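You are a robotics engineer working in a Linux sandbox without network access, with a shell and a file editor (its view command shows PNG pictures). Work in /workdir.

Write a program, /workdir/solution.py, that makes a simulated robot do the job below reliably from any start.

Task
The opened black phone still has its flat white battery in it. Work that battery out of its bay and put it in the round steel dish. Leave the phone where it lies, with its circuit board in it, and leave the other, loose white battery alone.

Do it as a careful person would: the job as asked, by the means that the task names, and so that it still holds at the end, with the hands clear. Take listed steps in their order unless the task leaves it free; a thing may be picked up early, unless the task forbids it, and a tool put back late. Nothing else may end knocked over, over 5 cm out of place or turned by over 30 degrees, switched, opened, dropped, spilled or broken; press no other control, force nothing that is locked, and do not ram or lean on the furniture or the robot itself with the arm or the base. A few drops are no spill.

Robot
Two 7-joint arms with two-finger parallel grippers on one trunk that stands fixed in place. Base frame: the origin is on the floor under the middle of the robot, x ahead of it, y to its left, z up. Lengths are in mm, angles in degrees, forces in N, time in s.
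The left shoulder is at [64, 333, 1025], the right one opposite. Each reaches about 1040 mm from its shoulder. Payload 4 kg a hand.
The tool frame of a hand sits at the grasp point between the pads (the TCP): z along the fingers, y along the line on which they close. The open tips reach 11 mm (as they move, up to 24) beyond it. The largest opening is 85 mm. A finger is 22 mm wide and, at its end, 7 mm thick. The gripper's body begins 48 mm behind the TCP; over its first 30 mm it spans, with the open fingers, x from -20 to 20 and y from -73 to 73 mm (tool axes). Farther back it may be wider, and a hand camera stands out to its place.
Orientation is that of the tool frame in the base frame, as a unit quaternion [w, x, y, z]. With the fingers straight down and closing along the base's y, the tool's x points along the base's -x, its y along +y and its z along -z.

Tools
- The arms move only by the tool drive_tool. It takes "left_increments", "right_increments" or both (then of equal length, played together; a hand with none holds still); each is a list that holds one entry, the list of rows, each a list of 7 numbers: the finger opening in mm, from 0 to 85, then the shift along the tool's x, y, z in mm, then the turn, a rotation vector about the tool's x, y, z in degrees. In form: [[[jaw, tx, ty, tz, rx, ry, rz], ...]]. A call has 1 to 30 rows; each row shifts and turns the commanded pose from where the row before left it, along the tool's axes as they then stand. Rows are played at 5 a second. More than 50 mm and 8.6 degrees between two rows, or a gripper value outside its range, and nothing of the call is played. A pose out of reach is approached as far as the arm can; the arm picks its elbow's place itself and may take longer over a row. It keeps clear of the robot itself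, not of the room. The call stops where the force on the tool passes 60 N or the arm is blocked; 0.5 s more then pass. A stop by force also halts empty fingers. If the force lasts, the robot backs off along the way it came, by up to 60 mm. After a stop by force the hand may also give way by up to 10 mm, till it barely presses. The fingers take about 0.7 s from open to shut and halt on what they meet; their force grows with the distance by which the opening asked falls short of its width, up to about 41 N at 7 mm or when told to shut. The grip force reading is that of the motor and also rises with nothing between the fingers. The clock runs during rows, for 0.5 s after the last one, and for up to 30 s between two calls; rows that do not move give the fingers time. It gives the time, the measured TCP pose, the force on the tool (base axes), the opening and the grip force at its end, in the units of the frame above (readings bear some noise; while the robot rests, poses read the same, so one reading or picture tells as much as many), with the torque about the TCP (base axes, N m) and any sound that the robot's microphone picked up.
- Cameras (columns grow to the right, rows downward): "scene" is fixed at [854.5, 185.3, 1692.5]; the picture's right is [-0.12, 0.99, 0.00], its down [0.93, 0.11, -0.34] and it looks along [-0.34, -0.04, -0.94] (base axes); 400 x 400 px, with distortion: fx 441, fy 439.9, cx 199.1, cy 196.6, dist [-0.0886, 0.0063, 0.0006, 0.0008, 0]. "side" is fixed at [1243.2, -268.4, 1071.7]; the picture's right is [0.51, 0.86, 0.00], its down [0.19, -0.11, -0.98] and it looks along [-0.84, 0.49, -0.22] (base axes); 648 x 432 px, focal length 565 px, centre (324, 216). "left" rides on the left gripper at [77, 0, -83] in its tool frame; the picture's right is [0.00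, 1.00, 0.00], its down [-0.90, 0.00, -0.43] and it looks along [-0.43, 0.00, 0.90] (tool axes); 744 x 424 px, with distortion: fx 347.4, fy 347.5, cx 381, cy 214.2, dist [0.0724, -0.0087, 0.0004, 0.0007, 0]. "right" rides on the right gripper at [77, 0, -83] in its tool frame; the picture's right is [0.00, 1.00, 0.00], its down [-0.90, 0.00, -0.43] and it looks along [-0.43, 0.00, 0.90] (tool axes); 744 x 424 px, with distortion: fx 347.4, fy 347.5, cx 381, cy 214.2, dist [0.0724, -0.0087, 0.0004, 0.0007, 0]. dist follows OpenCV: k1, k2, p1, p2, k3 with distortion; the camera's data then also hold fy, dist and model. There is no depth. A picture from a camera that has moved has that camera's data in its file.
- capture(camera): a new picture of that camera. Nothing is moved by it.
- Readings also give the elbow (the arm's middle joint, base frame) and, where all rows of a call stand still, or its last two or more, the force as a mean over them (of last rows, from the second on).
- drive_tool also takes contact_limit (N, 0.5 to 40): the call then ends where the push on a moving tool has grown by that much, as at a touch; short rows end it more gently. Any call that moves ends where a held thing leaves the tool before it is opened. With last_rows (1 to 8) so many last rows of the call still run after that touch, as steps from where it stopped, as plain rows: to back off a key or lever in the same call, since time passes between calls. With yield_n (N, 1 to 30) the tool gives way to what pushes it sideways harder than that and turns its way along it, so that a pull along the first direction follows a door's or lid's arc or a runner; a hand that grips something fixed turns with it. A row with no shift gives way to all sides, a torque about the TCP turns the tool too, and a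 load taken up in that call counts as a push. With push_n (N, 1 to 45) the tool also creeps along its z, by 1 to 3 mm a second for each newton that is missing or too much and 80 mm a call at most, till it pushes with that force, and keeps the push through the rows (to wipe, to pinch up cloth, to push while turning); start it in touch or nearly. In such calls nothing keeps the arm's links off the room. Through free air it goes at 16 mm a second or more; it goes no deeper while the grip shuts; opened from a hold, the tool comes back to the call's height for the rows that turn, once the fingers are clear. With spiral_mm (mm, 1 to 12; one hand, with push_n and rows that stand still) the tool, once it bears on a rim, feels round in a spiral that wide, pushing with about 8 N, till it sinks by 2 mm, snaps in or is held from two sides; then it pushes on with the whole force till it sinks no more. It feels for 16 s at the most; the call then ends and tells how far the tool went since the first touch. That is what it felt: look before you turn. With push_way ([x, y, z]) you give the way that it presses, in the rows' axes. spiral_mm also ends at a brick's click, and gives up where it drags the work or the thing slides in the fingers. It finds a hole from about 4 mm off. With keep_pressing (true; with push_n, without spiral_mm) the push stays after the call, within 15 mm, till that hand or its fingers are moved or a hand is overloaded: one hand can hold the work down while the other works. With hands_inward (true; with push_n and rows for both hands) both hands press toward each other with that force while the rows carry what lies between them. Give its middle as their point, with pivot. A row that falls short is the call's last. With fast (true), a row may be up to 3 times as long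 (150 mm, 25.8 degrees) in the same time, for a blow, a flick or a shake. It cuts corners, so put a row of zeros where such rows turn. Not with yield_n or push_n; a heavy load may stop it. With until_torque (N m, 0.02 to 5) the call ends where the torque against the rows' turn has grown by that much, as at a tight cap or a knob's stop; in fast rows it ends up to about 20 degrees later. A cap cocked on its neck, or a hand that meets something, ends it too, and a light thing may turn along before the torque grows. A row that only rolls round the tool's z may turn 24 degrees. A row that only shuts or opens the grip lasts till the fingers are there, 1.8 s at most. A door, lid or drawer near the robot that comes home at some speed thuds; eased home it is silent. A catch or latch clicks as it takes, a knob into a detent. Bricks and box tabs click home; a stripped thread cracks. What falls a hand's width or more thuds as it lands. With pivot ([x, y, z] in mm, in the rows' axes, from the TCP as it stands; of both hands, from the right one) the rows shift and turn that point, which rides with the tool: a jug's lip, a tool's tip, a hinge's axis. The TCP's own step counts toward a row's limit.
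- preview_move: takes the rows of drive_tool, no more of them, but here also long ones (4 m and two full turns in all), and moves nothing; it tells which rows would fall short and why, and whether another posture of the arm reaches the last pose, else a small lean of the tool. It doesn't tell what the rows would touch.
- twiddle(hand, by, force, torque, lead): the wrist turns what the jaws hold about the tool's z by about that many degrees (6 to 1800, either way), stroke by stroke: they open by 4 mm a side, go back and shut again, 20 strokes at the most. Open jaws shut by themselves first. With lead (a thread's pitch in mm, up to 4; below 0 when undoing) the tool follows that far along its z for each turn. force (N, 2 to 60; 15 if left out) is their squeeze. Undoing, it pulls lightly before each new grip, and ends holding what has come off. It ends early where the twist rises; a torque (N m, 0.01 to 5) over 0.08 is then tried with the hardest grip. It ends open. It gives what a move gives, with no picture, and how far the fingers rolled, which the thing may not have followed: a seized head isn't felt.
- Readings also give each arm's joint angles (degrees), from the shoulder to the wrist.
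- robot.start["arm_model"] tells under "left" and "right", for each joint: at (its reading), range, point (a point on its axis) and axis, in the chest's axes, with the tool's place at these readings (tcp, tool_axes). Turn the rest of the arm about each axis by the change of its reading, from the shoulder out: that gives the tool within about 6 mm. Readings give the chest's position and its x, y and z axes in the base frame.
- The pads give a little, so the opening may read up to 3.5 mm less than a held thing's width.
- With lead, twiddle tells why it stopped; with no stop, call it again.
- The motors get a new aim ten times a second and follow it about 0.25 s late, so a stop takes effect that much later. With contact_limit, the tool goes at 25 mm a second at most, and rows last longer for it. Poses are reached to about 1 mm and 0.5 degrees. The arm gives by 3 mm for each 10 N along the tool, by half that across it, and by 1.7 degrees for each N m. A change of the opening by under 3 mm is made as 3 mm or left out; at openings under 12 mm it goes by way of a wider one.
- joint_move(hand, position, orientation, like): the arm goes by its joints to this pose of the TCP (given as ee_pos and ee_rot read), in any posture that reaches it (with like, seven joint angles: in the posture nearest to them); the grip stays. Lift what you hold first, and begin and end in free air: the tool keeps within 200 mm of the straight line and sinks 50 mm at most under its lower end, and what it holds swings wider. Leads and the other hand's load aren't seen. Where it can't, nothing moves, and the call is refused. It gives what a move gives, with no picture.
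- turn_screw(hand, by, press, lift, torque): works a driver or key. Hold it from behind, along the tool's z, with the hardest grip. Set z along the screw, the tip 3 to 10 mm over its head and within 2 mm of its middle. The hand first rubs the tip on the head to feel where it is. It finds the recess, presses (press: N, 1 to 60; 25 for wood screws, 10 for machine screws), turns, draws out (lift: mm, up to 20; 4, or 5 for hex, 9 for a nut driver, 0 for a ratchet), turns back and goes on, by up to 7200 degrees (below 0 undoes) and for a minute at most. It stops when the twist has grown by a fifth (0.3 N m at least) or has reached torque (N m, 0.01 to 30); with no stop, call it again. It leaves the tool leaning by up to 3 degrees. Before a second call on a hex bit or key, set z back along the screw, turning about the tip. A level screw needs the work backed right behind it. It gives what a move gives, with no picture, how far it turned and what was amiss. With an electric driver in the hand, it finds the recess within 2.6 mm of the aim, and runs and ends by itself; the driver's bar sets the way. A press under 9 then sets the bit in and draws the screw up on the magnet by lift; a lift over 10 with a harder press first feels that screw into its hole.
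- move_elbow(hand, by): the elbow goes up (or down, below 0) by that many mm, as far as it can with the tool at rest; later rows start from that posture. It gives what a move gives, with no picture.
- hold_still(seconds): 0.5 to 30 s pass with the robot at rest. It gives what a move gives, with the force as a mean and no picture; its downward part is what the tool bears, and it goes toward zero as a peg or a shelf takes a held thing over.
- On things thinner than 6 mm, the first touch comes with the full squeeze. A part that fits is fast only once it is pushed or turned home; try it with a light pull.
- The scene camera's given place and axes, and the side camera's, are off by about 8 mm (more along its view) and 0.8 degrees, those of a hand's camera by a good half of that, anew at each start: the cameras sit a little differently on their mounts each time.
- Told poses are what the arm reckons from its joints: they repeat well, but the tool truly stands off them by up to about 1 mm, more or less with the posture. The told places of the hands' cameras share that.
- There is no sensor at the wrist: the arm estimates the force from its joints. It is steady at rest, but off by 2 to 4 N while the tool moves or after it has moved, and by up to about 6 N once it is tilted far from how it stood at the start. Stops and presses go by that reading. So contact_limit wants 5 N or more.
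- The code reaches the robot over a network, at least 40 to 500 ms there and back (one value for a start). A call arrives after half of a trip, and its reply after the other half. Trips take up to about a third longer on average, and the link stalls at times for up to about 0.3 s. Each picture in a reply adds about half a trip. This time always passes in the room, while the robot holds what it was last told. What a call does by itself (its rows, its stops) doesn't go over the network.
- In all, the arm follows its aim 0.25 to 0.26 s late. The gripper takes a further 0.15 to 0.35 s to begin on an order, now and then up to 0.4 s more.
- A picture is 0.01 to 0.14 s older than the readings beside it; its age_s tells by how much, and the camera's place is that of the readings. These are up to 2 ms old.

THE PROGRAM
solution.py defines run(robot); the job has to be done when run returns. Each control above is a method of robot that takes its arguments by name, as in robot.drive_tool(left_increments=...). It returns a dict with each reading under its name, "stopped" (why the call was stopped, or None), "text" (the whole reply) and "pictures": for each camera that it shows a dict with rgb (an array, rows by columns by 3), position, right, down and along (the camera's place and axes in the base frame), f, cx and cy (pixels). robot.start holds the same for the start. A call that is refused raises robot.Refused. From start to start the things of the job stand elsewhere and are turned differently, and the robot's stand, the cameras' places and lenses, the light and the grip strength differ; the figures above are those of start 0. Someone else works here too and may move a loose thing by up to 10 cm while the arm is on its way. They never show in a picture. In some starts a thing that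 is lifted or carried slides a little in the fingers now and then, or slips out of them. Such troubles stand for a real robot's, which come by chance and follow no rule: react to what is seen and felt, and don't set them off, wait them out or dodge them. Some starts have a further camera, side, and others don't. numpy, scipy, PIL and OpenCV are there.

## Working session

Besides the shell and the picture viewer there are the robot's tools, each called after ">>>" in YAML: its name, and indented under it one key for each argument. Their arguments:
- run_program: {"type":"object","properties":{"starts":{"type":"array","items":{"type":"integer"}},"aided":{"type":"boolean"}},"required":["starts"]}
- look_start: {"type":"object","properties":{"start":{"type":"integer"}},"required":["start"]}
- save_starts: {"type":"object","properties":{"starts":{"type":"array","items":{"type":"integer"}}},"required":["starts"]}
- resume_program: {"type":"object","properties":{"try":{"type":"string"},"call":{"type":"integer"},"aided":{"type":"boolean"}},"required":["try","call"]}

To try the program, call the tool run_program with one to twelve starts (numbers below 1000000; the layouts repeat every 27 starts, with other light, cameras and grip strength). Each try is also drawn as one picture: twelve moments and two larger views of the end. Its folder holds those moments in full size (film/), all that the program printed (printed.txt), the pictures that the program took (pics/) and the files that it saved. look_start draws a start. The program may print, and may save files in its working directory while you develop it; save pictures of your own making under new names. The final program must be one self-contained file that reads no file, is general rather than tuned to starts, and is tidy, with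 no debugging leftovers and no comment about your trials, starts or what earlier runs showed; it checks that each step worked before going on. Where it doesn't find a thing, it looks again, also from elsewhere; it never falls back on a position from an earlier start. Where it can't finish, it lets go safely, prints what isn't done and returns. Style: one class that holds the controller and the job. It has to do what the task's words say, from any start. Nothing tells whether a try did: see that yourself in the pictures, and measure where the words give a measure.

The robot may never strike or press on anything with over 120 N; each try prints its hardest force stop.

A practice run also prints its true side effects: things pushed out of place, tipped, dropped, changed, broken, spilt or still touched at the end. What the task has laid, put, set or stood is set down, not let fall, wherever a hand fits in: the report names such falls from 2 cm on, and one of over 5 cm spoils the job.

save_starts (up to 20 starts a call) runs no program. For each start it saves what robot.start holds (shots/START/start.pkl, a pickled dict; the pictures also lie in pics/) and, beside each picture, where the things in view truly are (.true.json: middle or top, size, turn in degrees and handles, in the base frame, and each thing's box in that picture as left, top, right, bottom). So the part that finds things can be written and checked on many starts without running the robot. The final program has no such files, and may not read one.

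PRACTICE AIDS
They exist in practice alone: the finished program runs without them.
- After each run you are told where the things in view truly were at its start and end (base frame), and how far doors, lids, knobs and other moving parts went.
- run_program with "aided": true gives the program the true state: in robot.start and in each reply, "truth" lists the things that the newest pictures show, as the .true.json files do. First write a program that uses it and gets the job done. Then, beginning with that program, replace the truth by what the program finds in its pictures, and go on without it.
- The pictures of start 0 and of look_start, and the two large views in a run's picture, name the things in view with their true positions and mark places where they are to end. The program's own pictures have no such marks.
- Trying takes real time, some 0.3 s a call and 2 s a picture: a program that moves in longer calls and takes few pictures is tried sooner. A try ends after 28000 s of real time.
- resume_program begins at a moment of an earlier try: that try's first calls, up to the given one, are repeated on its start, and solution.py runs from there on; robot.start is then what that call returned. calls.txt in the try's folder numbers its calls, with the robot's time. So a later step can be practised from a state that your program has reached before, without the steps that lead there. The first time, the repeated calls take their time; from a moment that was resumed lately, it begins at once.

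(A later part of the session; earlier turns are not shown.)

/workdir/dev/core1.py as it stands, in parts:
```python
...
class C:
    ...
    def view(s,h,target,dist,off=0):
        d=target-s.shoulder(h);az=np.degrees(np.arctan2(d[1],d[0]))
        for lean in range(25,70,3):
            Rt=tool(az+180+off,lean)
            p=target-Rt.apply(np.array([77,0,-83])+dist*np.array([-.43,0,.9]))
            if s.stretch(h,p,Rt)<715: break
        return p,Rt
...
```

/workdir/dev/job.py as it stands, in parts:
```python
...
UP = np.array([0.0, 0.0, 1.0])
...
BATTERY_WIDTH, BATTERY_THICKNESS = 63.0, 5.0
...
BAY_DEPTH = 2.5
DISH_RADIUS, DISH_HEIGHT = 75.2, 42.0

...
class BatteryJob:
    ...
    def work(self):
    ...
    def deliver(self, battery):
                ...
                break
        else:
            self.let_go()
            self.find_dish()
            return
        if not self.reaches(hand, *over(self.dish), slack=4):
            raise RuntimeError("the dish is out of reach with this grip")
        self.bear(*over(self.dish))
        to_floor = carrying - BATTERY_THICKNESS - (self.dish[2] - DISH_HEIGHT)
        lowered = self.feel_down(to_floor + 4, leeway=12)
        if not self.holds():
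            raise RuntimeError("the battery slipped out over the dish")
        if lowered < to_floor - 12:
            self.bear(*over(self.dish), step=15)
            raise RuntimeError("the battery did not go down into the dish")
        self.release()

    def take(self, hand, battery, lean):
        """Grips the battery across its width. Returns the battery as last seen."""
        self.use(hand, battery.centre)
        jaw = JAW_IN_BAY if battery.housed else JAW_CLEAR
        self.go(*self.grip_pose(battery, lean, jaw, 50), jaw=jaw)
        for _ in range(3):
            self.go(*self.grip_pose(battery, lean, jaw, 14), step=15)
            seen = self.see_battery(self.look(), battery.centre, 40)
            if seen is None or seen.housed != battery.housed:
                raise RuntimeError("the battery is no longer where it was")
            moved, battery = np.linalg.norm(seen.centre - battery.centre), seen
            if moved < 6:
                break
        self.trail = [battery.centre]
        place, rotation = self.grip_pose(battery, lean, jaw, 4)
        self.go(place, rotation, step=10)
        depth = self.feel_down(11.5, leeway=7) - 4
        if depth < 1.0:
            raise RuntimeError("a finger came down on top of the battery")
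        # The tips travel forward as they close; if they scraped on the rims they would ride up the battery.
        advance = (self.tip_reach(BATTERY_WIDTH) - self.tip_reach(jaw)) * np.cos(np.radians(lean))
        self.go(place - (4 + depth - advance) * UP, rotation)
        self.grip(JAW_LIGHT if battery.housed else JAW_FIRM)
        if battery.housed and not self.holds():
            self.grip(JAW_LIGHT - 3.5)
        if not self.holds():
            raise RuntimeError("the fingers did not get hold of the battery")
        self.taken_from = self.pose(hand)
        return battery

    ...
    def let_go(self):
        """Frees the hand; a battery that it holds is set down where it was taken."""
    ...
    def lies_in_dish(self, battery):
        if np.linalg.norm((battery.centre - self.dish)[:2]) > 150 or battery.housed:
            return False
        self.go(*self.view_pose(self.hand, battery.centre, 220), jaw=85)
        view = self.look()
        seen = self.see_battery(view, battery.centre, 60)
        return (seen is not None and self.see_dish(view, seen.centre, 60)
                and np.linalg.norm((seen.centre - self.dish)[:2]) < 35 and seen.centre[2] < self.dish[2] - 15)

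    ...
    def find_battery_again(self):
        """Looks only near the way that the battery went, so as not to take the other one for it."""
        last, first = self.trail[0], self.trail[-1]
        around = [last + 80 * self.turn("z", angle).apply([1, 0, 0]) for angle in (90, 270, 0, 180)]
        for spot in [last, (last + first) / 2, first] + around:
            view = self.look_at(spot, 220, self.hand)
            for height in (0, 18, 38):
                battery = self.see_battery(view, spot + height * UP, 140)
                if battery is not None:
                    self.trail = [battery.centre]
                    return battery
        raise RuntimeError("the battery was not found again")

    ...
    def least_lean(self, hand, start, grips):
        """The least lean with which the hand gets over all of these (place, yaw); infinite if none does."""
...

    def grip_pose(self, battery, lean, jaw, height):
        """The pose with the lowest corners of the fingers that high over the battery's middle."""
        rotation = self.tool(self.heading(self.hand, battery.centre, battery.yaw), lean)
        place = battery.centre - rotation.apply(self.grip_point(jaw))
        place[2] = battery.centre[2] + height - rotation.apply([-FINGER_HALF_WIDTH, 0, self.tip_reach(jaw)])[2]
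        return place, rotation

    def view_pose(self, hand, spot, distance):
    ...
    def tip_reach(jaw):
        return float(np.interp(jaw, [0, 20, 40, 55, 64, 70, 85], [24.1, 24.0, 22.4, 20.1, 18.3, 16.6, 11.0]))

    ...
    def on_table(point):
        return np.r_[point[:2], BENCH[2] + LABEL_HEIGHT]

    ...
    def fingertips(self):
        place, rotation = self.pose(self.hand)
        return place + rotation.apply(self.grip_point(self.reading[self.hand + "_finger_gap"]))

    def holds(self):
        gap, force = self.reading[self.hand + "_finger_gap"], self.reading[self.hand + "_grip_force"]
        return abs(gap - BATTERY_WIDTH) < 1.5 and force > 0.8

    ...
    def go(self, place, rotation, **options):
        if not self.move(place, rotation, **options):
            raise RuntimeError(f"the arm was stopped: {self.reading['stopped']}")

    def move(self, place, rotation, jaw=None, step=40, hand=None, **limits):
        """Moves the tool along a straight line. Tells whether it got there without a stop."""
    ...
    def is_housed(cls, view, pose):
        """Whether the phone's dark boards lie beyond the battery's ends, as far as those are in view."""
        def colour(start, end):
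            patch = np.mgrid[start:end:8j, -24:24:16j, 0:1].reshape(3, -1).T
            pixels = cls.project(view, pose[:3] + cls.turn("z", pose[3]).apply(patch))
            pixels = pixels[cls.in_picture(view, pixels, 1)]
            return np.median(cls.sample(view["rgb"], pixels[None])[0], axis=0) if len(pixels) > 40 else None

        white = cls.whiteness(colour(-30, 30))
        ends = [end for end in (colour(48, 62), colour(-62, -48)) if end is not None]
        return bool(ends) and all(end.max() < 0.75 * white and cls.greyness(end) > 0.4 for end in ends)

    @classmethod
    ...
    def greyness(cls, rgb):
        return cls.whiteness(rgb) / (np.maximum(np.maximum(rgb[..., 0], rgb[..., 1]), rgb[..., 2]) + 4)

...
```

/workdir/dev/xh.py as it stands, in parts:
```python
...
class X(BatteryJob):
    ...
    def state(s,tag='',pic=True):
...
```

```bash
cd /workdir; python - <<'EOF'
import re
s=open('dev/job.py').read()
s=s.replace("DISH_RADIUS, DISH_HEIGHT = 75.2, 42.0","DISH_RADIUS, DISH_HEIGHT, DISH_DEPTH = 75.2, 42.0, 28.5")
s=s.replace("to_floor = carrying - BATTERY_THICKNESS - (self.dish[2] - DISH_HEIGHT)","to_floor = carrying - BATTERY_THICKNESS - (self.dish[2] - DISH_DEPTH)")
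s=s.replace("""            if seen is None or seen.housed != battery.housed:
                raise RuntimeError("the battery is no longer where it was")
            moved, battery = np.linalg.norm(seen.centre - battery.centre), seen
""","""            if seen is None:
                raise RuntimeError("the battery is no longer where it was")
            seen.housed = battery.housed  # the boards are out of view from this close
            moved, battery = np.linalg.norm(seen.centre - battery.centre), seen
""")
s=s.replace("""> 150 or battery.housed:""","""> 150:""")
s=s.replace("""        \"\"\"Whether the phone's dark boards lie beyond the battery's ends, as far as those are in view.\"\"\"""","""        \"\"\"Whether the phone's dark boards lie beyond both ends of the battery.\"\"\"""")
s=s.replace("""        ends = [end for end in (colour(48, 62), colour(-62, -48)) if end is not None]
        return bool(ends) and all(end.max() < 0.75 * white and cls.greyness(end) > 0.4 for end in ends)
""","""        return all(end is not None and end.max() < 0.75 * white and cls.greyness(end) > 0.4
                   for end in (colour(48, 62), colour(-62, -48)))
""")
s=s.replace("for height in (0, 18, 38):","for height in (0, 12, 25, 38):")
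open('dev/job.py','w').write(s)
EOF
cat dev/job.py dev/wrap.py > solution.py
```

```text
(no output)
```

>>> run_program:
  starts: [25,52,79,20,47,0]
  aided: true

```text
start 25: the program ran to its end; ended at 105 s after 59 calls; force stops 0; side effects: none; picture: runs/021_start25/film.png
truly, at the start (base frame, mm): phone battery middle [673.0, -183.0, 767.0], turned -92.0 degrees; steel parts dish middle [941.0, 60.0, 781.0], turned 92.0 degrees; camera gasket middle [682.0, -24.0, 763.0], turned -58.0 degrees; sprung arm of the tweezers middle [656.0, -314.0, 767.0], turned to 4.2 degrees (shut 4.0, open 0.0); steel tweezers middle [657.0, -312.0, 763.0], turned 52.0 degrees
truly, at the end (base frame, mm): phone battery middle [945.0, 59.0, 776.0], turned 162.0 degrees; steel parts dish middle [941.0, 60.0, 781.0], turned 92.0 degrees; sprung arm of the tweezers middle [656.0, -314.0, 767.0], turned to 4.2 degrees (shut 4.0, open 0.0); steel tweezers middle [658.0, -312.0, 763.0], turned 52.0 degrees; pry tool middle [726.0, -307.0, 763.0], turned -126.0 degrees; opened phone middle [674.0, -170.0, 765.0], turned -92.0 degrees; back cover middle [761.0, -412.0, 761.0], turned -180.0 degrees; inner frame middle [765.0, -409.0, 766.0], turned 179.0 degrees; swollen battery middle [625.0, -649.0, 764.0], turned -82.0 degrees; screwdriver swivel cap middle [784.0, -342.0, 770.0], turned to -0.0 degrees (shut 0.0, open 360.0); repair mat middle [725.0, -192.0, 762.0], turned -90.0 degrees
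truly, parts that move: sprung arm of the tweezers turns from 4 (shut) to 0 (open) degrees: 4.2 at the start, 4.2 to 4.2 on the way, 4.2 at the end; screwdriver swivel cap turns from 0 (shut) to 360 (open) degrees: -0 at the start, -0 to -0 on the way, -0 at the end
Trying again: the battery slipped out.
The battery lies in the dish.

start 52: the program ran to its end; ended at 172 s after 119 calls; force stops 0; side effects: none; picture: runs/021_start52/film.png
truly, at the start (base frame, mm): phone battery middle [673.0, -183.0, 767.0], turned -92.0 degrees; steel parts dish middle [941.0, 60.0, 781.0], turned 92.0 degrees; sprung arm of the tweezers middle [656.0, -314.0, 767.0], turned to 4.2 degrees (shut 4.0, open 0.0); opened phone middle [673.0, -170.0, 765.0], turned -92.0 degrees; steel tweezers middle [657.0, -312.0, 763.0], turned 52.0 degrees; main board middle [675.0, -115.0, 766.0], turned -92.0 degrees; camera gasket middle [682.0, -24.0, 763.0], turned -58.0 degrees; repair mat middle [725.0, -192.0, 762.0], turned -90.0 degrees; pry tool middle [726.0, -307.0, 763.0], turned -126.0 degrees; cleaning brush middle [788.0, -250.0, 772.0], turned -118.0 degrees; speaker cover middle [753.0, -67.0, 763.0], turned -104.0 degrees; screwdriver swivel cap middle [784.0, -342.0, 770.0], turned to -0.0 degrees (shut 0.0, open 360.0); fingerprint sensor middle [789.0, -98.0, 763.0], turned -94.0 degrees; precision screwdriver middle [814.0, -290.0, 770.0], turned -120.0 degrees; inner frame middle [765.0, -409.0, 766.0], turned 179.0 degrees; back cover middle [761.0, -412.0, 761.0], turned -180.0 degrees
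truly, at the end (base frame, mm): phone battery middle [675.0, -185.0, 769.0], turned 158.0 degrees; steel parts dish middle [941.0, 60.0, 781.0], turned 92.0 degrees; sprung arm of the tweezers middle [656.0, -314.0, 767.0], turned to 4.2 degrees (shut 4.0, open 0.0); steel tweezers middle [657.0, -312.0, 763.0], turned 52.0 degrees; pry tool middle [726.0, -307.0, 763.0], turned -126.0 degrees; opened phone middle [674.0, -170.0, 765.0], turned -92.0 degrees; back cover middle [761.0, -412.0, 761.0], turned -180.0 degrees; inner frame middle [765.0, -409.0, 766.0], turned 179.0 degrees; swollen battery middle [625.0, -649.0, 764.0], turned -82.0 degrees; screwdriver swivel cap middle [784.0, -342.0, 770.0], turned to -0.0 degrees (shut 0.0, open 360.0)
truly, parts that move: sprung arm of the tweezers turns from 4 (shut) to 0 (open) degrees: 4.2 at the start, 4.2 to 4.2 on the way, 4.2 at the end; screwdriver swivel cap turns from 0 (shut) to 360 (open) degrees: -0 at the start, -0 to -0 on the way, -0 at the end
Trying again: the battery is no longer where it was.
Trying again: the battery is no longer where it was.
Trying again: the battery is no longer where it was.
Trying again: the battery is no longer where it was.
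Trying again: the battery is no longer where it was.
Trying again: the battery is no longer where it was.
Trying again: the battery is no longer where it was.
Trying again: the battery is no longer where it was.
Trying again: the battery is no longer where it was.
Trying again: the battery is no longer where it was.
Trying again: the battery is no longer where it was.
Trying again: the battery is no longer where it was.
Trying again: the battery is no longer where it was.
Not done: the battery is not known to be in the dish (too many tries).

start 79: the program ran to its end; ended at 178 s after 123 calls; force stops 0; side effects: none; picture: runs/021_start79/film.png
truly, at the start (base frame, mm): phone battery middle [673.0, -183.0, 767.0], turned -92.0 degrees; steel parts dish middle [941.0, 60.0, 781.0], turned 92.0 degrees; opened phone middle [673.0, -170.0, 765.0], turned -92.0 degrees; sprung arm of the tweezers middle [656.0, -314.0, 767.0], turned to 4.2 degrees (shut 4.0, open 0.0); steel tweezers middle [657.0, -312.0, 763.0], turned 52.0 degrees; main board middle [675.0, -115.0, 766.0], turned -92.0 degrees
truly, at the end (base frame, mm): phone battery middle [943.0, 59.0, 776.0], turned 163.0 degrees; steel parts dish middle [941.0, 60.0, 781.0], turned 92.0 degrees; sprung arm of the tweezers middle [656.0, -314.0, 767.0], turned to 4.2 degrees (shut 4.0, open 0.0); steel tweezers middle [657.0, -312.0, 763.0], turned 52.0 degrees; pry tool middle [726.0, -307.0, 763.0], turned -126.0 degrees; opened phone middle [673.0, -170.0, 765.0], turned -92.0 degrees; back cover middle [761.0, -412.0, 761.0], turned -180.0 degrees; inner frame middle [765.0, -409.0, 766.0], turned 179.0 degrees; swollen battery middle [625.0, -649.0, 764.0],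 turned -82.0 degrees; screwdriver swivel cap middle [784.0, -342.0, 770.0], turned to -0.0 degrees (shut 0.0, open 360.0)
truly, parts that move: sprung arm of the tweezers turns from 4 (shut) to 0 (open) degrees: 4.2 at the start, 4.2 to 4.2 on the way, 4.2 at the end; screwdriver swivel cap turns from 0 (shut) to 360 (open) degrees: -0 at the start, -0 to -0 on the way, -0 at the end
Trying again: the battery is no longer where it was.
Trying again: the battery is no longer where it was.
Trying again: the battery is no longer where it was.
Trying again: the battery is no longer where it was.
Trying again: the battery is no longer where it was.
Trying again: the battery is no longer where it was.
Trying again: the battery is no longer where it was.
Trying again: the battery is no longer where it was.
Trying again: the battery is no longer where it was.
Trying again: the battery is no longer where it was.
Trying again: the battery is no longer where it was.
The battery lies in the dish.

start 20: the program ran to its end; ended at 67 s after 42 calls; force stops 0; side effects: none; picture: runs/021_start20/film.png
truly, at the start (base frame, mm): phone battery middle [673.0, 48.0, 767.0], turned -92.0 degrees; steel parts dish middle [721.0, 367.0, 781.0], turned -53.0 degrees; sprung arm of the tweezers middle [656.0, -83.0, 767.0], turned to 4.2 degrees (shut 4.0, open 0.0); steel tweezers middle [658.0, -81.0, 763.0], turned 52.0 degrees; opened phone middle [673.0, 61.0, 765.0], turned -92.0 degrees; pry tool middle [726.0, -76.0, 763.0], turned -126.0 degrees; main board middle [675.0, 116.0, 766.0], turned -92.0 degrees; repair mat middle [725.0, 39.0, 762.0], turned -90.0 degrees
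truly, at the end (base frame, mm): phone battery middle [718.0, 367.0, 776.0], turned 3.0 degrees; steel parts dish middle [721.0, 367.0, 781.0], turned -53.0 degrees; camera gasket middle [682.0, 207.0, 763.0], turned -58.0 degrees; main board middle [674.0, 116.0, 766.0], turned -92.0 degrees; swollen battery middle [625.0, -649.0, 764.0], turned -82.0 degrees; opened phone middle [673.0, 61.0, 765.0], turned -92.0 degrees; speaker cover middle [753.0, 164.0, 763.0], turned -104.0 degrees
truly, parts that move: sprung arm of the tweezers turns from 4 (shut) to 0 (open) degrees: 4.2 at the start, 4.2 to 4.2 on the way, 4.2 at the end
The battery lies in the dish.

start 47: the program ran to its end; ended at 104 s after 51 calls; force stops 0; side effects: none; picture: runs/021_start47/film.png
truly, at the start (base frame, mm): phone battery middle [673.0, 48.0, 767.0], turned -92.0 degrees; steel parts dish middle [721.0, 367.0, 781.0], turned -53.0 degrees; camera gasket middle [682.0, 207.0, 763.0], turned -58.0 degrees; main board middle [675.0, 116.0, 766.0], turned -92.0 degrees; sprung arm of the tweezers middle [656.0, -83.0, 767.0], turned to 4.2 degrees (shut 4.0, open 0.0)
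truly, at the end (base frame, mm): phone battery middle [720.0, 362.0, 776.0], turned 1.0 degrees; steel parts dish middle [721.0, 367.0, 781.0], turned -53.0 degrees; camera gasket middle [682.0, 207.0, 763.0], turned -58.0 degrees; main board middle [674.0, 117.0, 766.0], turned -92.0 degrees; swollen battery middle [625.0, -649.0, 764.0], turned -82.0 degrees; opened phone middle [672.0, 61.0, 765.0], turned -92.0 degrees; speaker cover middle [753.0, 164.0, 763.0], turned -104.0 degrees
truly, parts that move: sprung arm of the tweezers turns from 4 (shut) to 0 (open) degrees: 4.2 at the start, 4.2 to 4.2 on the way, 4.2 at the end; screwdriver swivel cap turns from 0 (shut) to 360 (open) degrees: -0 at the start, -0 to -0 on the way, -0 at the end
Trying again: the battery slipped out.
Trying again: the battery slipped out.
The battery lies in the dish.

start 0: the program ran to its end; ended at 67 s after 42 calls; force stops 0; side effects: none; picture: runs/021_start0/film.png
truly, at the start (base frame, mm): phone battery middle [755.0, 34.0, 767.0], turned -92.0 degrees; steel parts dish middle [697.0, 360.0, 781.0], turned -168.0 degrees; sprung arm of the tweezers middle [738.0, -97.0, 767.0], turned to 4.2 degrees (shut 4.0, open 0.0); steel tweezers middle [740.0, -95.0, 763.0], turned 52.0 degrees
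truly, at the end (base frame, mm): phone battery middle [694.0, 360.0, 776.0], turned 3.0 degrees; steel parts dish middle [697.0, 360.0, 781.0], turned -168.0 degrees; swollen battery middle [675.0, -599.0, 764.0], turned -82.0 degrees; camera gasket middle [764.0, 193.0, 763.0], turned -58.0 degrees
truly, parts that move: sprung arm of the tweezers turns from 4 (shut) to 0 (open) degrees: 4.2 at the start, 4.2 to 4.2 on the way, 4.2 at the end
The battery lies in the dish.
```

```bash
cd /workdir; cat > dev/sl.sh <<'EOF'
#!/bin/bash
# show log lines compactly
sed -e 's/ q \[[^]]*\]//' -e "s/, ('ts dish.*//" -e 's/_run_code>//' -e 's/stopped in row/STOP/' "$1" | cut -c1-170
EOF
chmod +x dev/sl.sh; for s in 25 47; do echo == $s; dev/sl.sh runs/021_start$s/log.txt | grep -B7 -A5 'PRINT Try' ; done; echo; dev/sl.sh runs/021_start52/log.txt | sed -n 28,50p; ls runs/021_start52/pics | sed -n 17,30p
```

```text
== 25
      is_housed False
30 deliver>take l t 61.5 [668.6, -183.9, 794.5] F [0.5, 0.8, -0.9] gap 71.2 0.0  
31 deliver>take>feel_down l t 63.1 [669.0, -184.4, 783.4] F [0.7, 1.0, 0.2] gap 71.2 0.3  
32 deliver>take l t 64.2 [668.9, -184.2, 785.6] F [0.8, 0.7, -0.3] gap 71.2 0.0  
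33 deliver>take>grip l t 66.1 [668.8, -184.2, 785.7] F [0.7, 0.8, -0.3] gap 62.8 35.5  
34 deliver>bear l t 67.7 [668.3, -184.0, 830.5] F [0.4, 0.9, -2.4] gap 62.8 35.1  
35 deliver>bear l t 69.9 [824.4, -42.9, 830.4] F [-0.1, 1.3, -1.6] gap 55.2 0.0 STOP 8 (left hand): the held thing left the tool; the comman 
PRINT Trying again: the battery slipped out.
36 let_go>release>grip l t 71.1 [824.3, -42.5, 830.0] F [0.0, 1.5, -1.8] gap 71.2 0.1  
37 let_go>release l t 72.1 [820.8, -41.5, 834.2] F [0.0, 1.7, -0.9] gap 71.2 0.0  
38 find_battery_again>look_at l t 73.5 [801.2, -31.2, 880.9] F [0.0, 1.0, -1.0] gap 85.2 0.1  
39 find_battery_again>look_at>look cap left [('battery', [800.0, -77.0, 768.0], 161.0, 2)
      fit_label [798.7 -77.  769.9 161.9   2.1   0.1] [0.7, 0.83, 0.89]
== 47
      fit_label [673.4  46.1 769.3  88.4   0.4   0.1] [0.88, 0.71, 0.94]
      is_housed True
12 unseat>turn_in_place>take l t 29.7 [673.3, 43.4, 792.8] F [1.5, -1.0, -0.9] gap 68.4 0.0  
13 turn_in_place>take>feel_down l t 31.6 [673.8, 43.8, 785.4] F [0.7, -0.2, 3.4] gap 69.2 1.4  
14 unseat>turn_in_place>take l t 33.0 [672.8, 43.5, 786.6] F [2.2, -0.7, -1.4] gap 68.4 0.1  
15 turn_in_place>take>grip l t 36.1 [673.6, 43.8, 787.5] F [1.4, -1.6, 1.2] gap 62.8 0.9 STOP 2 (left hand): the held thing left the tool; the comman 
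16 unseat>turn_in_place>bear l t 37.9 [673.7, 44.3, 795.1] F [1.8, -1.6, -2.0] gap 62.8 0.5  
PRINT Trying again: the battery slipped out.
17 let_go>release>grip l t 39.6 [673.7, 44.3, 794.9] F [1.8, -1.7, -1.4] gap 70.8 0.0  
18 let_go>release l t 41.4 [673.7, 57.4, 834.4] F [1.7, -1.5, -1.9] gap 70.8 0.0  
19 find_battery_again>look_at l t 44.4 [643.8, 60.1, 881.2] F [0.3, 0.9, -2.8] gap 84.8 0.1  
20 find_battery_again>look_at>look cap left [('battery', [673.0, 48.0, 768.0], -92.0, 2)
      fit_label [673.8  46.2 770.4  88.4   0.3  -0.6] [0.9, 0.65, 0.98]
--
      is_housed False
38 deliver>take l t 78.5 [674.9, 46.1, 793.0] F [1.0, 0.1, -1.1] gap 70.8 0.1  
39 deliver>take>feel_down l t 80.4 [675.4, 46.4, 783.1] F [0.5, 0.1, 0.9] gap 71.2 0.9  
40 deliver>take l t 81.8 [675.0, 46.7, 784.0] F [0.2, 0.7, -1.5] gap 70.8 0.1  
41 deliver>take>grip l t 84.2 [674.8, 46.7, 785.6] F [0.4, 0.8, -0.3] gap 63.2 20.4  
42 deliver>bear l t 85.9 [674.6, 47.6, 828.8] F [0.1, -1.3, -1.5] gap 63.2 20.9  
43 deliver>bear l t 89.2 [721.3, 367.2, 828.8] F [1.2, -1.2, -1.6] gap 55.6 0.1 STOP 12 (left hand): the held thing left the tool; the comma 
PRINT Trying again: the battery slipped out.
44 let_go>release>grip l t 91.0 [721.2, 366.9, 828.9] F [1.3, -1.2, -1.5] gap 71.6 0.2  
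45 let_go>release l t 92.4 [719.0, 366.9, 835.4] F [0.4, -2.1, -3.0] gap 71.6 0.1  
46 find_battery_again>look_at l t 93.9 [687.2, 365.7, 881.5] F [-0.5, 0.2, -2.5] gap 85.2 0.1  
47 find_battery_again>look_at>look cap left [('battery', [720.0, 362.0, 776.0], 1.0, 0)
      fit_label [722.1 362.7 778.3   0.8   0.3  -0.1] [0.84, 0.49, 0.85]

23 find_battery_again>look_at r t 48.7 [640.4, -190.7, 880.5] F [0.3, 0.4, -0.2] gap 85.1 0.1  
24 find_battery_again>look_at>look cap right [('battery', [675.0, -185.0, 769.0], 158.0, 0)
      fit_label [ 673.3 -183.1  770.5  158.3    0.8   -0.2] [0.85, 0.81, 1.0]
      is_housed False
25 take>use>rest r t 52.6 [448.6, -379.7, 1059.1] F [-0.7, 0.8, -1.0] gap 85.1 0.1  
26 deliver>take>use l t 56.7 [648.8, -162.4, 941.9] F [0.0, 1.3, 1.3] gap 85.1 0.1  
27 deliver>take l t 58.1 [669.5, -181.5, 839.5] F [-1.2, 1.5, 0.2] gap 71.3 0.0  
28 deliver>take l t 59.5 [669.7, -181.5, 803.6] F [-1.2, 1.2, 1.1] gap 71.3 0.0  
29 deliver>take>look cap left [('battery', [675.0, -185.0, 769.0], 158.0, 0)
      fit_label [ 678.4 -186.6  771.8  158.3   -0.3   -0. ] [0.0, 0.8, 0.0]
PRINT Trying again: the battery is no longer where it was.
30 let_go>release>grip l t 61.3 [669.8, -181.6, 803.9] F [-1.2, 1.3, 1.2] gap 71.3 0.0  
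31 let_go>release l t 62.5 [646.2, -172.1, 834.4] F [-0.9, 1.8, 0.2] gap 71.3 0.1  
32 find_battery_again>look_at l t 63.9 [648.1, -162.1, 881.9] F [-0.9, 0.4, 0.9] gap 85.1 0.1  
33 find_battery_again>look_at>look cap left [('battery', [675.0, -185.0, 769.0], 158.0, 0)
      fit_label [ 673.1 -184.3  770.9  158.2    0.8   -0.2] [0.85, 0.84, 1.0]
      is_housed False
34 deliver>take l t 66.5 [669.6, -182.5, 840.7] F [-0.8, 1.0, 1.2] gap 71.3 0.0  
35 deliver>take l t 67.9 [668.5, -182.3, 804.3] F [-1.1, 1.9, 1.8] gap 71.3 0.2  
36 deliver>take>look cap left [('battery', [675.0, -185.0, 769.0], 158.0, 0)
      fit_label [ 673.7 -188.9  769.3  164.8    0.    -0.1] [0.11, 0.11, 0.26]
PRINT Trying again: the battery is no longer where it was.
37 let_go>release>grip l t 69.5 [668.8, -182.3, 804.7] F [-1.0, 2.0, 1.9] gap 71.3 0.1  
016_right.json
016_right.png
030_right.json
030_right.png
036_left.json
036_left.png
041_left.json
041_left.png
045_left.json
045_left.png
049_left.json
049_left.png
053_left.json
053_left.png
```

```bash
cd /workdir; for f in 018_start0 021_start0 021_start20 021_start79 021_start25; do echo == $f; grep -E 'take>grip|take>feel' runs/$f/log.txt | awk '{print $2,$3,$6,$7,$8,$13,$14,$15}' | sed 's/.*take>//' | head -14| tr '\n' ';'; echo; done; grep -n 'STOP\|stopped' runs/021_start47/log.txt | head -3; tail -5 runs/021_start47/calls.txt; ls runs/021_start47/film
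```

```text
== 018_start0
feel_down l [755.4, 30.2, 785.6] gap 68.8 0.7;grip l [754.8, 30.7, 787.7] gap 62.8 2.1;feel_down l [756.7, 30.6, 783.1] gap 70.8 0.1;grip l [756.7, 30.6, 785.4] gap 62.8 40.3;feel_down l [758.2, 30.5, 783.1] gap 71.2 0.2;grip l [757.8, 31.0, 785.4] gap 62.8 39.9;feel_down l [757.5, 30.5, 783.0] gap 71.2 0.1;grip l [757.3, 30.2, 785.5] gap 62.8 40.4;feel_down l [755.8, 30.1, 783.3] gap 71.2 0.0;grip l [755.8, 29.9, 785.6] gap 63.2 39.9;feel_down l [755.4, 29.5, 783.4] gap 71.2 0.1;grip l [755.3, 29.6, 785.6] gap 62.8 40.4;feel_down l [757.7, 29.9, 783.4] gap 71.2 0.2;grip l [757.8, 30.3, 785.6] gap 63.2 40.0;
== 021_start0
feel_down l [755.7, 29.8, 786.0] gap 68.4 1.0;grip l [754.7, 30.9, 788.0] gap 62.8 1.7;feel_down l [755.9, 31.0, 783.2] gap 71.2 0.0;grip l [756.0, 31.2, 785.4] gap 62.8 40.2;
== 021_start20
feel_down l [673.5, 42.7, 785.5] gap 68.8 1.5;grip l [673.3, 43.4, 787.4] gap 62.9 1.0;feel_down l [675.0, 44.8, 783.2] gap 70.9 0.5;grip l [675.3, 45.1, 785.4] gap 62.9 18.1;
== 021_start79
feel_down r [673.1, -182.3, 785.8] gap 68.4 0.0;grip r [673.5, -182.8, 787.3] gap 62.8 1.7;feel_down l [666.6, -183.2, 783.2] gap 71.2 0.3;grip l [666.2, -183.2, 785.1] gap 62.8 28.9;
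== 021_start25
feel_down r [673.5, -182.8, 786.1] gap 68.4 0.0;grip r [674.0, -183.0, 787.6] gap 62.8 2.0;feel_down l [669.0, -184.4, 783.4] gap 71.2 0.3;grip l [668.8, -184.2, 785.7] gap 62.8 35.5;feel_down l [794.5, -76.1, 782.8] gap 71.2 0.4;grip l [794.2, -75.8, 785.3] gap 63.1 35.1;
20:15 turn_in_place>take>grip l t 36.1 [673.6, 43.8, 787.5] F [1.4, -1.6, 1.2] gap 62.8 0.9 q [4, 65, -34, 56, 16, 58, 65] stopped in row 2 (left hand): the held thing left the tool; the comman 
57:43 _run_code>deliver>bear l t 89.2 [721.3, 367.2, 828.8] F [1.2, -1.2, -1.6] gap 55.6 0.1 q [-4, 47, 0, 81, 0, 32, 0] stopped in row 12 (left hand): the held thing left the tool; the comma 
47 94.4 s capture
48 97.3 s drive_tool
49 97.9 s capture
50 100.6 s drive_tool
51 103.4 s drive_tool
00_0s.png
01_13s.png
02_16s.png
03_32s.png
04_38s.png
05_50s.png
06_56s.png
07_69s.png
08_76s.png
09_89s.png
10_94s.png
11_104s.png
```

```bash
cd /workdir; python - <<'EOF'
s=open('dev/job.py').read()
s=s.replace("""        self.go(*self.grip_pose(battery, lean, jaw, 50), jaw=jaw)
        for _ in range(3):
            self.go(*self.grip_pose(battery, lean, jaw, 14), step=15)
""","""        self.go(*self.grip_pose(battery, lean, jaw, 30, back=25), jaw=jaw)
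        for _ in range(3):
            self.go(*self.grip_pose(battery, lean, jaw, 0, back=25), step=15)
""")
s=s.replace("""    def grip_pose(self, battery, lean, jaw, height):
        \"\"\"The pose with the lowest corners of the fingers that high over the battery's middle.\"\"\"
""","""    def grip_pose(self, battery, lean, jaw, height, back=0):
        \"\"\"The pose with the fingers' lowest corners that high over the battery's middle, and drawn back.\"\"\"
""")
s=s.replace("""self.tip_reach(jaw)])[2]
        return place, rotation
""","""self.tip_reach(jaw)])[2]
        return place - rotation.apply(back * UP), rotation
""")
open('dev/job.py','w').write(s)
EOF
cat > dev/e2.py <<'EOF'
class Y(X):
    n=0
    def deliver(s,battery):
        plan=[(12,20),(12,39),(45,20),(45,39)]*2
        if s.n>=len(plan): raise KeyboardInterrupt
        H,lean=plan[s.n];s.n+=1
        hand='left'
        lean=max(lean,s.least_lean(hand,20,[(battery.centre+35*UP,battery.yaw)]))
        battery=s.take(hand,battery,lean)
        p,R=s.taken_from
        s.state('H%d lean%d gripped'%(H,lean))
        s.move(p+[0,0,H],R,step=15)
        for i in range(10):
            if not s.holds(): break
            s.move(p+[0,90*(i%2==0),H],R)
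            if i in(1,9) and s.holds(): s.state('  move %d'%i)
        if not s.holds():
            s.state('  SLIP at move %d'%i);s.trail=[s.on_table(s.fingertips()),s.trail[-1]];s.taken_from=None
        s.let_go()
def run(robot):
    try: Y(robot).work()
    except KeyboardInterrupt: pass
EOF
cat dev/job.py dev/xh.py dev/e2.py > solution.py
```

```text
(no output)
```

>>> run_program:
  starts: [47,0,25]
  aided: true

```text
start 47: the program ran to its end; ended at 297 s after 170 calls; force stops 0; side effects: battery was dropped, not set down; pressed on wallx- with the arm or base; phone battery was let fall 12 cm into its place; picture: runs/022_start47/film.png
truly, at the start (base frame, mm): phone battery middle [673.0, 48.0, 767.0], turned -92.0 degrees; steel parts dish middle [721.0, 367.0, 781.0], turned -53.0 degrees; camera gasket middle [682.0, 207.0, 763.0], turned -58.0 degrees; main board middle [675.0, 116.0, 766.0], turned -92.0 degrees; sprung arm of the tweezers middle [656.0, -83.0, 767.0], turned to 4.2 degrees (shut 4.0, open 0.0)
truly, at the end (base frame, mm): phone battery middle [688.0, 255.0, 763.0], turned -29.0 degrees; steel parts dish middle [721.0, 341.0, 781.0], turned -61.0 degrees; camera gasket middle [682.0, 208.0, 763.0], turned -54.0 degrees; speaker cover middle [753.0, 164.0, 763.0], turned -104.0 degrees; board screw middle [672.0, 120.0, 764.0], turned -92.0 degrees; main board middle [675.0, 117.0, 766.0], turned -92.0 degrees; sim tray middle [813.0, 162.0, 765.0], turned -85.0 degrees; fingerprint sensor middle [789.0, 133.0, 763.0], turned -94.0 degrees; power key middle [787.0, 110.0, 763.0], turned -142.0 degrees; volume key middle [837.0, 171.0, 763.0], turned -113.0 degrees; opened phone middle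 [673.0, 62.0, 765.0], turned -92.0 degrees; sim card middle [820.0, 140.0, 762.0], turned 3.0 degrees; sim card middle [820.0, 119.0, 762.0], turned -88.0 degrees; repair mat middle [725.0, 39.0, 762.0], turned -90.0 degrees; cleaning brush middle [788.0, -19.0, 772.0], turned -118.0 degrees; sprung arm of the tweezers middle [656.0, -83.0, 767.0], turned to 4.2 degrees (shut 4.0, open 0.0)
truly, parts that move: sprung arm of the tweezers turns from 4 (shut) to 0 (open) degrees: 4.2 at the start, 4.2 to 4.2 on the way, 4.2 at the end; screwdriver swivel cap turns from 0 (shut) to 360 (open) degrees: -0 at the start, -0 to -0 on the way, -0 at the end
Trying again: the battery slipped out.
Trying again: the battery slipped out.
Trying again: the fingers did not get hold of the battery.
Trying again: the arm was stopped: stopped in row 5 (left hand): the arm was blocked (upper arm on something outside); the commanded pose is now the measured one.
Trying again: a finger came down on top of the battery.
Trying again: the arm was stopped: stopped in row 5 (left hand): the arm was blocked (upper arm on something outside); the commanded pose is now the measured one.

start 0: the program ran to its end; ended at 324 s after 238 calls; force stops 0; side effects: none; picture: runs/022_start0/film.png
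truly, at the start (base frame, mm): phone battery middle [755.0, 34.0, 767.0], turned -92.0 degrees; steel parts dish middle [697.0, 360.0, 781.0], turned -168.0 degrees; sprung arm of the tweezers middle [738.0, -97.0, 767.0], turned to 4.2 degrees (shut 4.0, open 0.0); steel tweezers middle [740.0, -95.0, 763.0], turned 52.0 degrees
truly, at the end (base frame, mm): phone battery middle [759.0, 29.0, 769.0], turned -22.0 degrees; steel parts dish middle [697.0, 360.0, 781.0], turned -168.0 degrees; opened phone middle [756.0, 47.0, 765.0], turned -92.0 degrees; main board middle [757.0, 102.0, 766.0], turned -92.0 degrees; repair mat middle [807.0, 25.0, 762.0], turned -90.0 degrees; sprung arm of the tweezers middle [738.0, -98.0, 767.0], turned to 4.2 degrees (shut 4.0, open 0.0); steel tweezers middle [740.0, -95.0, 763.0], turned 52.0 degrees; power key middle [869.0, 96.0, 763.0], turned -142.0 degrees; speaker cover middle [835.0, 150.0, 763.0], turned -104.0 degrees; pry tool middle [808.0, -90.0, 763.0], turned -126.0 degrees; cleaning brush middle [870.0, -33.0, 772.0], turned -118.0 degrees; camera gasket middle [764.0, 193.0, 763.0], turned -58.0 degrees; fingerprint sensor middle [871.0, 119.0, 763.0], turned -94.0 degrees; sim card middle [902.0, 105.0, 762.0], turned -88.0 degrees; sim card middle [902.0, 126.0, 762.0], turned 3.0 degrees; sim tray middle [895.0, 148.0, 765.0], turned -85.0 degrees
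truly, parts that move: sprung arm of the tweezers turns from 4 (shut) to 0 (open) degrees: 4.2 at the start, 4.2 to 4.2 on the way, 4.2 at the end

start 25: the program ran to its end; ended at 275 s after 202 calls; force stops 0; side effects: none; picture: runs/022_start25/film.png
truly, at the start (base frame, mm): phone battery middle [673.0, -183.0, 767.0], turned -92.0 degrees; steel parts dish middle [941.0, 60.0, 781.0], turned 92.0 degrees; camera gasket middle [682.0, -24.0, 763.0], turned -58.0 degrees; sprung arm of the tweezers middle [656.0, -314.0, 767.0], turned to 4.2 degrees (shut 4.0, open 0.0); steel tweezers middle [657.0, -312.0, 763.0], turned 52.0 degrees
truly, at the end (base frame, mm): phone battery middle [686.0, -168.0, 769.0], turned 159.0 degrees; steel parts dish middle [941.0, 60.0, 781.0], turned 92.0 degrees; opened phone middle [674.0, -170.0, 765.0], turned -92.0 degrees; main board middle [675.0, -115.0, 766.0], turned -92.0 degrees; repair mat middle [725.0, -192.0, 762.0], turned -90.0 degrees; speaker cover middle [753.0, -67.0, 763.0], turned -104.0 degrees; power key middle [787.0, -121.0, 763.0], turned -142.0 degrees; fingerprint sensor middle [789.0, -98.0, 763.0], turned -94.0 degrees; cleaning brush middle [787.0, -250.0, 772.0], turned -118.0 degrees; sim card middle [820.0, -112.0, 762.0], turned -88.0 degrees; sprung arm of the tweezers middle [655.0, -315.0, 767.0], turned to 4.2 degrees (shut 4.0, open 0.0); sim card middle [820.0, -91.0, 762.0], turned 3.0 degrees; sim tray middle [813.0, -69.0, 765.0], turned -85.0 degrees; steel tweezers middle [657.0, -312.0, 763.0], turned 52.0 degrees; pry tool middle [726.0, -307.0, 763.0], turned -126.0 degrees; volume key middle [837.0, -60.0, 763.0], turned -113.0 degrees
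truly, parts that move: sprung arm of the tweezers turns from 4 (shut) to 0 (open) degrees: 4.2 at the start, 4.2 to 4.2 on the way, 4.2 at the end; screwdriver swivel cap turns from 0 (shut) to 360 (open) degrees: -0 at the start, -0 to -0 on the way, -0 at the end
```

```bash
cd /workdir; for s in 47 0 25; do echo == $s; cat runs/022_start$s/log.txt | sed 's/stopped in row \([0-9]*\).*measured one/STOP\1/; s/ sup.*//' | cut -c1-200; done
```

```text
== 47
H12 lean20 gripped t 105.8 [673.4, 44.8, 785.7] gap 63.2 20.2  bat [669.0, 46.0, 769.0] tilt 0 | in hand [-6.5  0.  12.6] pitch 0.0 roll 0.0
  move 1 t 111.4 [673.3, 44.6, 796.9] gap 62.8 20.6  bat [669.0, 46.0, 777.0] tilt 2 | in hand [-7.6  0.  15.5] pitch -1.6 roll -0.1
  SLIP at move 3 t 113.9 [673.8, 135.2, 797.2] gap 52.4 0.1 STOP4 bat [674.0, 141.0, 769.0] tilt 7 | in hand [-9.  -5.7 24. ] pitch -2.8 roll -6.2
H12 lean39 gripped t 133.2 [672.9, 141.4, 786.6] gap 63.2 20.5  bat [674.0, 141.0, 770.0] tilt 7 | in hand [-6.2  0.  13. ] pitch -1.5 roll -5.8
  move 1 t 138.8 [673.0, 140.6, 799.8] gap 63.2 20.2  bat [674.0, 140.0, 782.0] tilt 7 | in hand [-6.2 -0.  13.1] pitch -1.6 roll -6.0
  SLIP at move 9 t 154.1 [672.9, 141.1, 799.0] gap 52.4 0.1 STOP4 bat [676.0, 143.0, 769.0] tilt 7 | in hand [-13.3  -3.7  24. ] pitch -0.9 roll -4.6
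H45 lean20 gripped t 173.8 [680.6, 141.7, 786.6] gap 63.2 20.2  bat [676.0, 143.0, 769.0] tilt 7 | in hand [-7.3  0.1 13. ] pitch -1.5 roll -4.9
  move 1 t 180.3 [680.2, 141.1, 831.8] gap 63.2 20.7  bat [676.0, 143.0, 814.0] tilt 7 | in hand [-7.4  0.  13. ] pitch -1.5 roll -5.5
  SLIP at move 9 t 193.7 [681.3, 232.1, 833.0] gap 52.4 0.1 STOP4 bat [674.0, 225.0, 765.0] tilt 3 | in hand [-24.4   8.1  60.8] pitch -3.2 roll -1.5
H45 lean39 gripped t 212.9 [672.5, 226.6, 783.0] gap 63.2 20.6  bat [674.0, 225.0, 765.0] tilt 3 | in hand [-6.8  0.1 14. ] pitch -1.8 roll -0.5
  SLIP at move 2 t 221.1 [676.5, 262.7, 815.1] gap 55.2 0.1  bat [682.0, 254.0, 763.0] tilt 1 | in hand [-22.    6.9  45.7] pitch -0.2 roll -0.9
== 0
H12 lean20 gripped t 46.4 [755.2, 29.8, 785.5] gap 62.8 40.4  bat [752.0, 31.0, 769.0] tilt 0 | in hand [-6.2  0.1 12.8] pitch -0.7 roll 0.2
  move 1 t 50.5 [754.4, 29.2, 797.4] gap 62.8 39.5  bat [751.0, 31.0, 781.0] tilt 0 | in hand [-6.2  0.1 12.9] pitch -0.6 roll 0.0
  move 9 t 62.1 [754.3, 29.3, 797.3] gap 62.8 40.0  bat [751.0, 31.0, 781.0] tilt 0 | in hand [-6.2  0.1 12.9] pitch -0.7 roll 0.1
H12 lean39 gripped t 79.1 [750.8, 30.9, 786.2] gap 62.8 40.0  bat [752.0, 30.0, 769.0] tilt 0 | in hand [-6.   0.1 13. ] pitch 0.5 roll -0.0
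  move 1 t 83.1 [750.9, 30.5, 797.8] gap 62.8 40.3  bat [752.0, 30.0, 781.0] tilt 0 | in hand [-6.   0.1 13. ] pitch 0.6 roll -0.1
  move 9 t 96.8 [751.4, 30.6, 798.0] gap 62.8 40.5  bat [752.0, 30.0, 781.0] tilt 0 | in hand [-5.9  0.1 13. ] pitch 0.6 roll -0.2
H45 lean20 gripped t 114.6 [758.6, 29.5, 785.4] gap 62.8 40.6  bat [754.0, 31.0, 769.0] tilt 0 | in hand [-7.3  0.1 11.9] pitch -0.8 roll 0.5
  move 1 t 120.4 [758.6, 30.0, 829.2] gap 62.8 40.7  bat [754.0, 32.0, 813.0] tilt 0 | in hand [-7.3  0.2 12. ] pitch -0.7 roll 0.2
  move 9 t 134.1 [758.4, 28.5, 829.3] gap 62.8 40.3  bat [754.0, 31.0, 813.0] tilt 0 | in hand [-7.3  0.2 12. ] pitch -0.8 roll 0.4
H45 lean39 gripped t 153.4 [754.0, 31.2, 785.7] gap 62.8 39.6  bat [755.0, 31.0, 769.0] tilt 0 | in hand [-5.4  0.1 12.5] pitch 0.7 roll 0.1
  move 1 t 158.7 [754.1, 32.5, 830.2] gap 62.8 40.0  bat [755.0, 32.0, 813.0] tilt 0 | in hand [-5.3  0.1 12.6] pitch 1.4 roll 0.3
  move 9 t 172.4 [753.8, 31.2, 830.6] gap 62.8 39.7  bat [755.0, 31.0, 814.0] tilt 0 | in hand [-5.5  0.1 12.8] pitch 1.2 roll 0.2
H12 lean20 gripped t 192.4 [760.5, 28.4, 785.8] gap 62.8 40.3  bat [756.0, 30.0, 769.0] tilt 0 | in hand [-7.1  0.1 12.2] pitch -0.9 roll 0.0
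  move 1 t 197.1 [760.4, 28.3, 798.0] gap 62.8 40.5  bat [756.0, 30.0, 781.0] tilt 0 | in hand [-7.1  0.1 12.2] pitch -0.9 roll 0.1
  move 9 t 211.4 [759.7, 28.2, 797.5] gap 62.8 40.1  bat [756.0, 30.0, 781.0] tilt 0 | in hand [-7.1  0.1 12.2] pitch -0.8 roll 0.0
H12 lean39 gripped t 229.8 [755.4, 31.4, 786.3] gap 62.8 40.2  bat [757.0, 31.0, 769.0] tilt 0 | in hand [-6.   0.1 13. ] pitch 0.3 roll 0.1
  move 1 t 233.7 [755.6, 31.0, 798.7] gap 62.8 39.9  bat [757.0, 31.0, 781.0] tilt 0 | in hand [-5.9  0.1 12.9] pitch 0.3 roll 0.1
  move 9 t 245.2 [755.4, 31.1, 799.0] gap 62.8 40.1  bat [757.0, 31.0, 781.0] tilt 0 | in hand [-5.9  0.1 13. ] pitch 0.4 roll 0.2
H45 lean20 gripped t 262.6 [761.8, 28.1, 785.6] gap 62.8 40.8  bat [758.0, 30.0, 769.0] tilt 0 | in hand [-6.6  0.  13.1] pitch -0.8 roll 0.1
  move 1 t 267.2 [761.6, 27.9, 830.4] gap 62.8 40.2  bat [758.0, 29.0, 814.0] tilt 0 | in hand [-6.7  0.2 13.3] pitch -0.8 roll -0.1
  move 9 t 278.4 [761.5, 28.0, 830.4] gap 62.8 40.1  bat [757.0, 29.0, 814.0] tilt 0 | in hand [-6.6  0.2 13.2] pitch -0.7 roll -0.1
H45 lean39 gripped t 297.8 [757.2, 29.4, 785.7] gap 62.8 40.0  bat [759.0, 29.0, 769.0] tilt 0 | in hand [-5.4  0.1 12.5] pitch 0.3 roll 0.1
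  move 1 t 302.4 [756.6, 29.0, 829.3] gap 62.8 40.2  bat [758.0, 29.0, 813.0] tilt 0 | in hand [-5.5  0.1 13.1] pitch 0.8 roll 0.3
  move 9 t 314.2 [756.6, 29.5, 830.1] gap 62.8 40.0  bat [758.0, 29.0, 813.0] tilt 0 | in hand [-5.4  0.1 12.9] pitch 1.0 roll 0.0
== 25
H12 lean20 gripped t 65.1 [675.2, -185.1, 785.4] gap 62.8 34.6  bat [676.0, -184.0, 769.0] tilt 0 | in hand [-6.7  0.  12.7] pitch 0.6 roll -0.0
  move 1 t 69.2 [674.3, -184.8, 797.1] gap 62.8 35.0  bat [675.0, -184.0, 781.0] tilt 0 | in hand [-6.7  0.  12.6] pitch 0.7 roll -0.0
  SLIP at move 8 t 78.3 [674.8, -185.2, 797.7] gap 55.6 0.0 STOP4 bat [678.0, -179.0, 769.0] tilt 0 | in hand [-10.3  -5.9  24.2] pitch 0.6 roll -0.4
H12 lean39 gripped t 92.9 [671.9, -178.3, 785.6] gap 62.8 35.0  bat [678.0, -179.0, 769.0] tilt 0 | in hand [-5.8  0.  13.4] pitch -0.6 roll -0.3
  move 1 t 96.9 [672.0, -178.6, 797.8] gap 62.8 35.0  bat [678.0, -180.0, 781.0] tilt 0 | in hand [-5.7  0.  13.2] pitch -0.4 roll -0.5
  move 9 t 108.4 [671.3, -179.1, 798.2] gap 62.8 35.6  bat [678.0, -180.0, 781.0] tilt 0 | in hand [-5.8  0.  13.4] pitch -0.6 roll -0.3
H45 lean20 gripped t 126.5 [678.2, -181.8, 785.4] gap 62.8 35.4  bat [678.0, -181.0, 769.0] tilt 0 | in hand [-6.9 -0.  12.3] pitch 0.5 roll 0.0
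  SLIP at move 0 t 128.4 [678.9, -181.8, 830.2] gap 52.4 0.0 STOP5 bat [678.0, -181.0, 769.0] tilt 0 | in hand [-22.9   0.2  53.8] pitch 0.7 roll -0.4
H45 lean39 gripped t 142.5 [671.7, -179.3, 785.7] gap 62.8 34.9  bat [678.0, -181.0, 769.0] tilt 0 | in hand [-5.4 -0.  13.3] pitch -0.5 roll -0.4
  SLIP at move 0 t 144.3 [670.9, -179.1, 830.5] gap 52.4 0.1 STOP5 bat [677.0, -182.0, 769.0] tilt 0 | in hand [-34.5   1.2  49. ] pitch 0.7 roll -0.5
H12 lean20 gripped t 158.4 [676.5, -182.3, 785.4] gap 62.8 35.3  bat [677.0, -182.0, 769.0] tilt 0 | in hand [-7.1 -0.  12.4] pitch 0.4 roll -0.1
  move 1 t 162.4 [676.5, -182.0, 796.9] gap 62.8 34.9  bat [676.0, -181.0, 781.0] tilt 0 | in hand [-7.1 -0.  12.4] pitch 0.2 roll -0.3
  SLIP at move 8 t 171.4 [675.7, -182.3, 797.4] gap 54.4 0.1 STOP4 bat [681.0, -175.0, 769.0] tilt 0 | in hand [-9.2 -7.5 24.6] pitch 0.3 roll -0.7
H12 lean39 gripped t 186.1 [675.1, -174.1, 786.6] gap 62.8 35.5  bat [681.0, -175.0, 769.0] tilt 0 | in hand [-6.3  0.1 13.3] pitch -0.7 roll -0.2
  move 1 t 190.2 [674.9, -174.7, 798.7] gap 62.8 35.1  bat [681.0, -176.0, 781.0] tilt 0 | in hand [-6.2 -0.  13. ] pitch -0.7 roll 0.1
  SLIP at move 6 t 196.4 [675.5, -174.8, 798.3] gap 52.0 0.0 STOP4 bat [685.0, -168.0, 769.0] tilt 0 | in hand [-13.8  -8.2  23.6] pitch 0.2 roll -0.3
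H45 lean20 gripped t 211.3 [684.6, -168.2, 787.1] gap 62.8 35.6  bat [685.0, -167.0, 769.0] tilt 0 | in hand [-7.1 -0.1 14.4] pitch 0.7 roll -0.3
  move 1 t 216.1 [684.1, -168.1, 831.8] gap 62.8 34.9  bat [684.0, -167.0, 814.0] tilt 0 | in hand [-7.3  0.1 14.6] pitch 0.4 roll 0.2
  move 9 t 228.2 [684.3, -168.5, 832.4] gap 62.8 35.3  bat [685.0, -168.0, 814.0] tilt 0 | in hand [-7.3  0.1 14.6] pitch 0.5 roll 0.2
H45 lean39 gripped t 248.4 [680.0, -166.3, 787.1] gap 62.8 35.1  bat [686.0, -167.0, 769.0] tilt 0 | in hand [-6.8 -0.  14.1] pitch -0.9 roll -0.2
  move 1 t 253.3 [680.2, -166.2, 832.4] gap 62.8 35.0  bat [686.0, -167.0, 814.0] tilt 0 | in hand [-6.7 -0.1 14.3] pitch -1.7 roll 0.2
  move 9 t 265.1 [679.6, -166.3, 832.2] gap 62.8 35.1  bat [685.0, -167.0, 812.0] tilt 2 | in hand [-8.2 -0.1 16. ] pitch -3.5 roll -0.2
```

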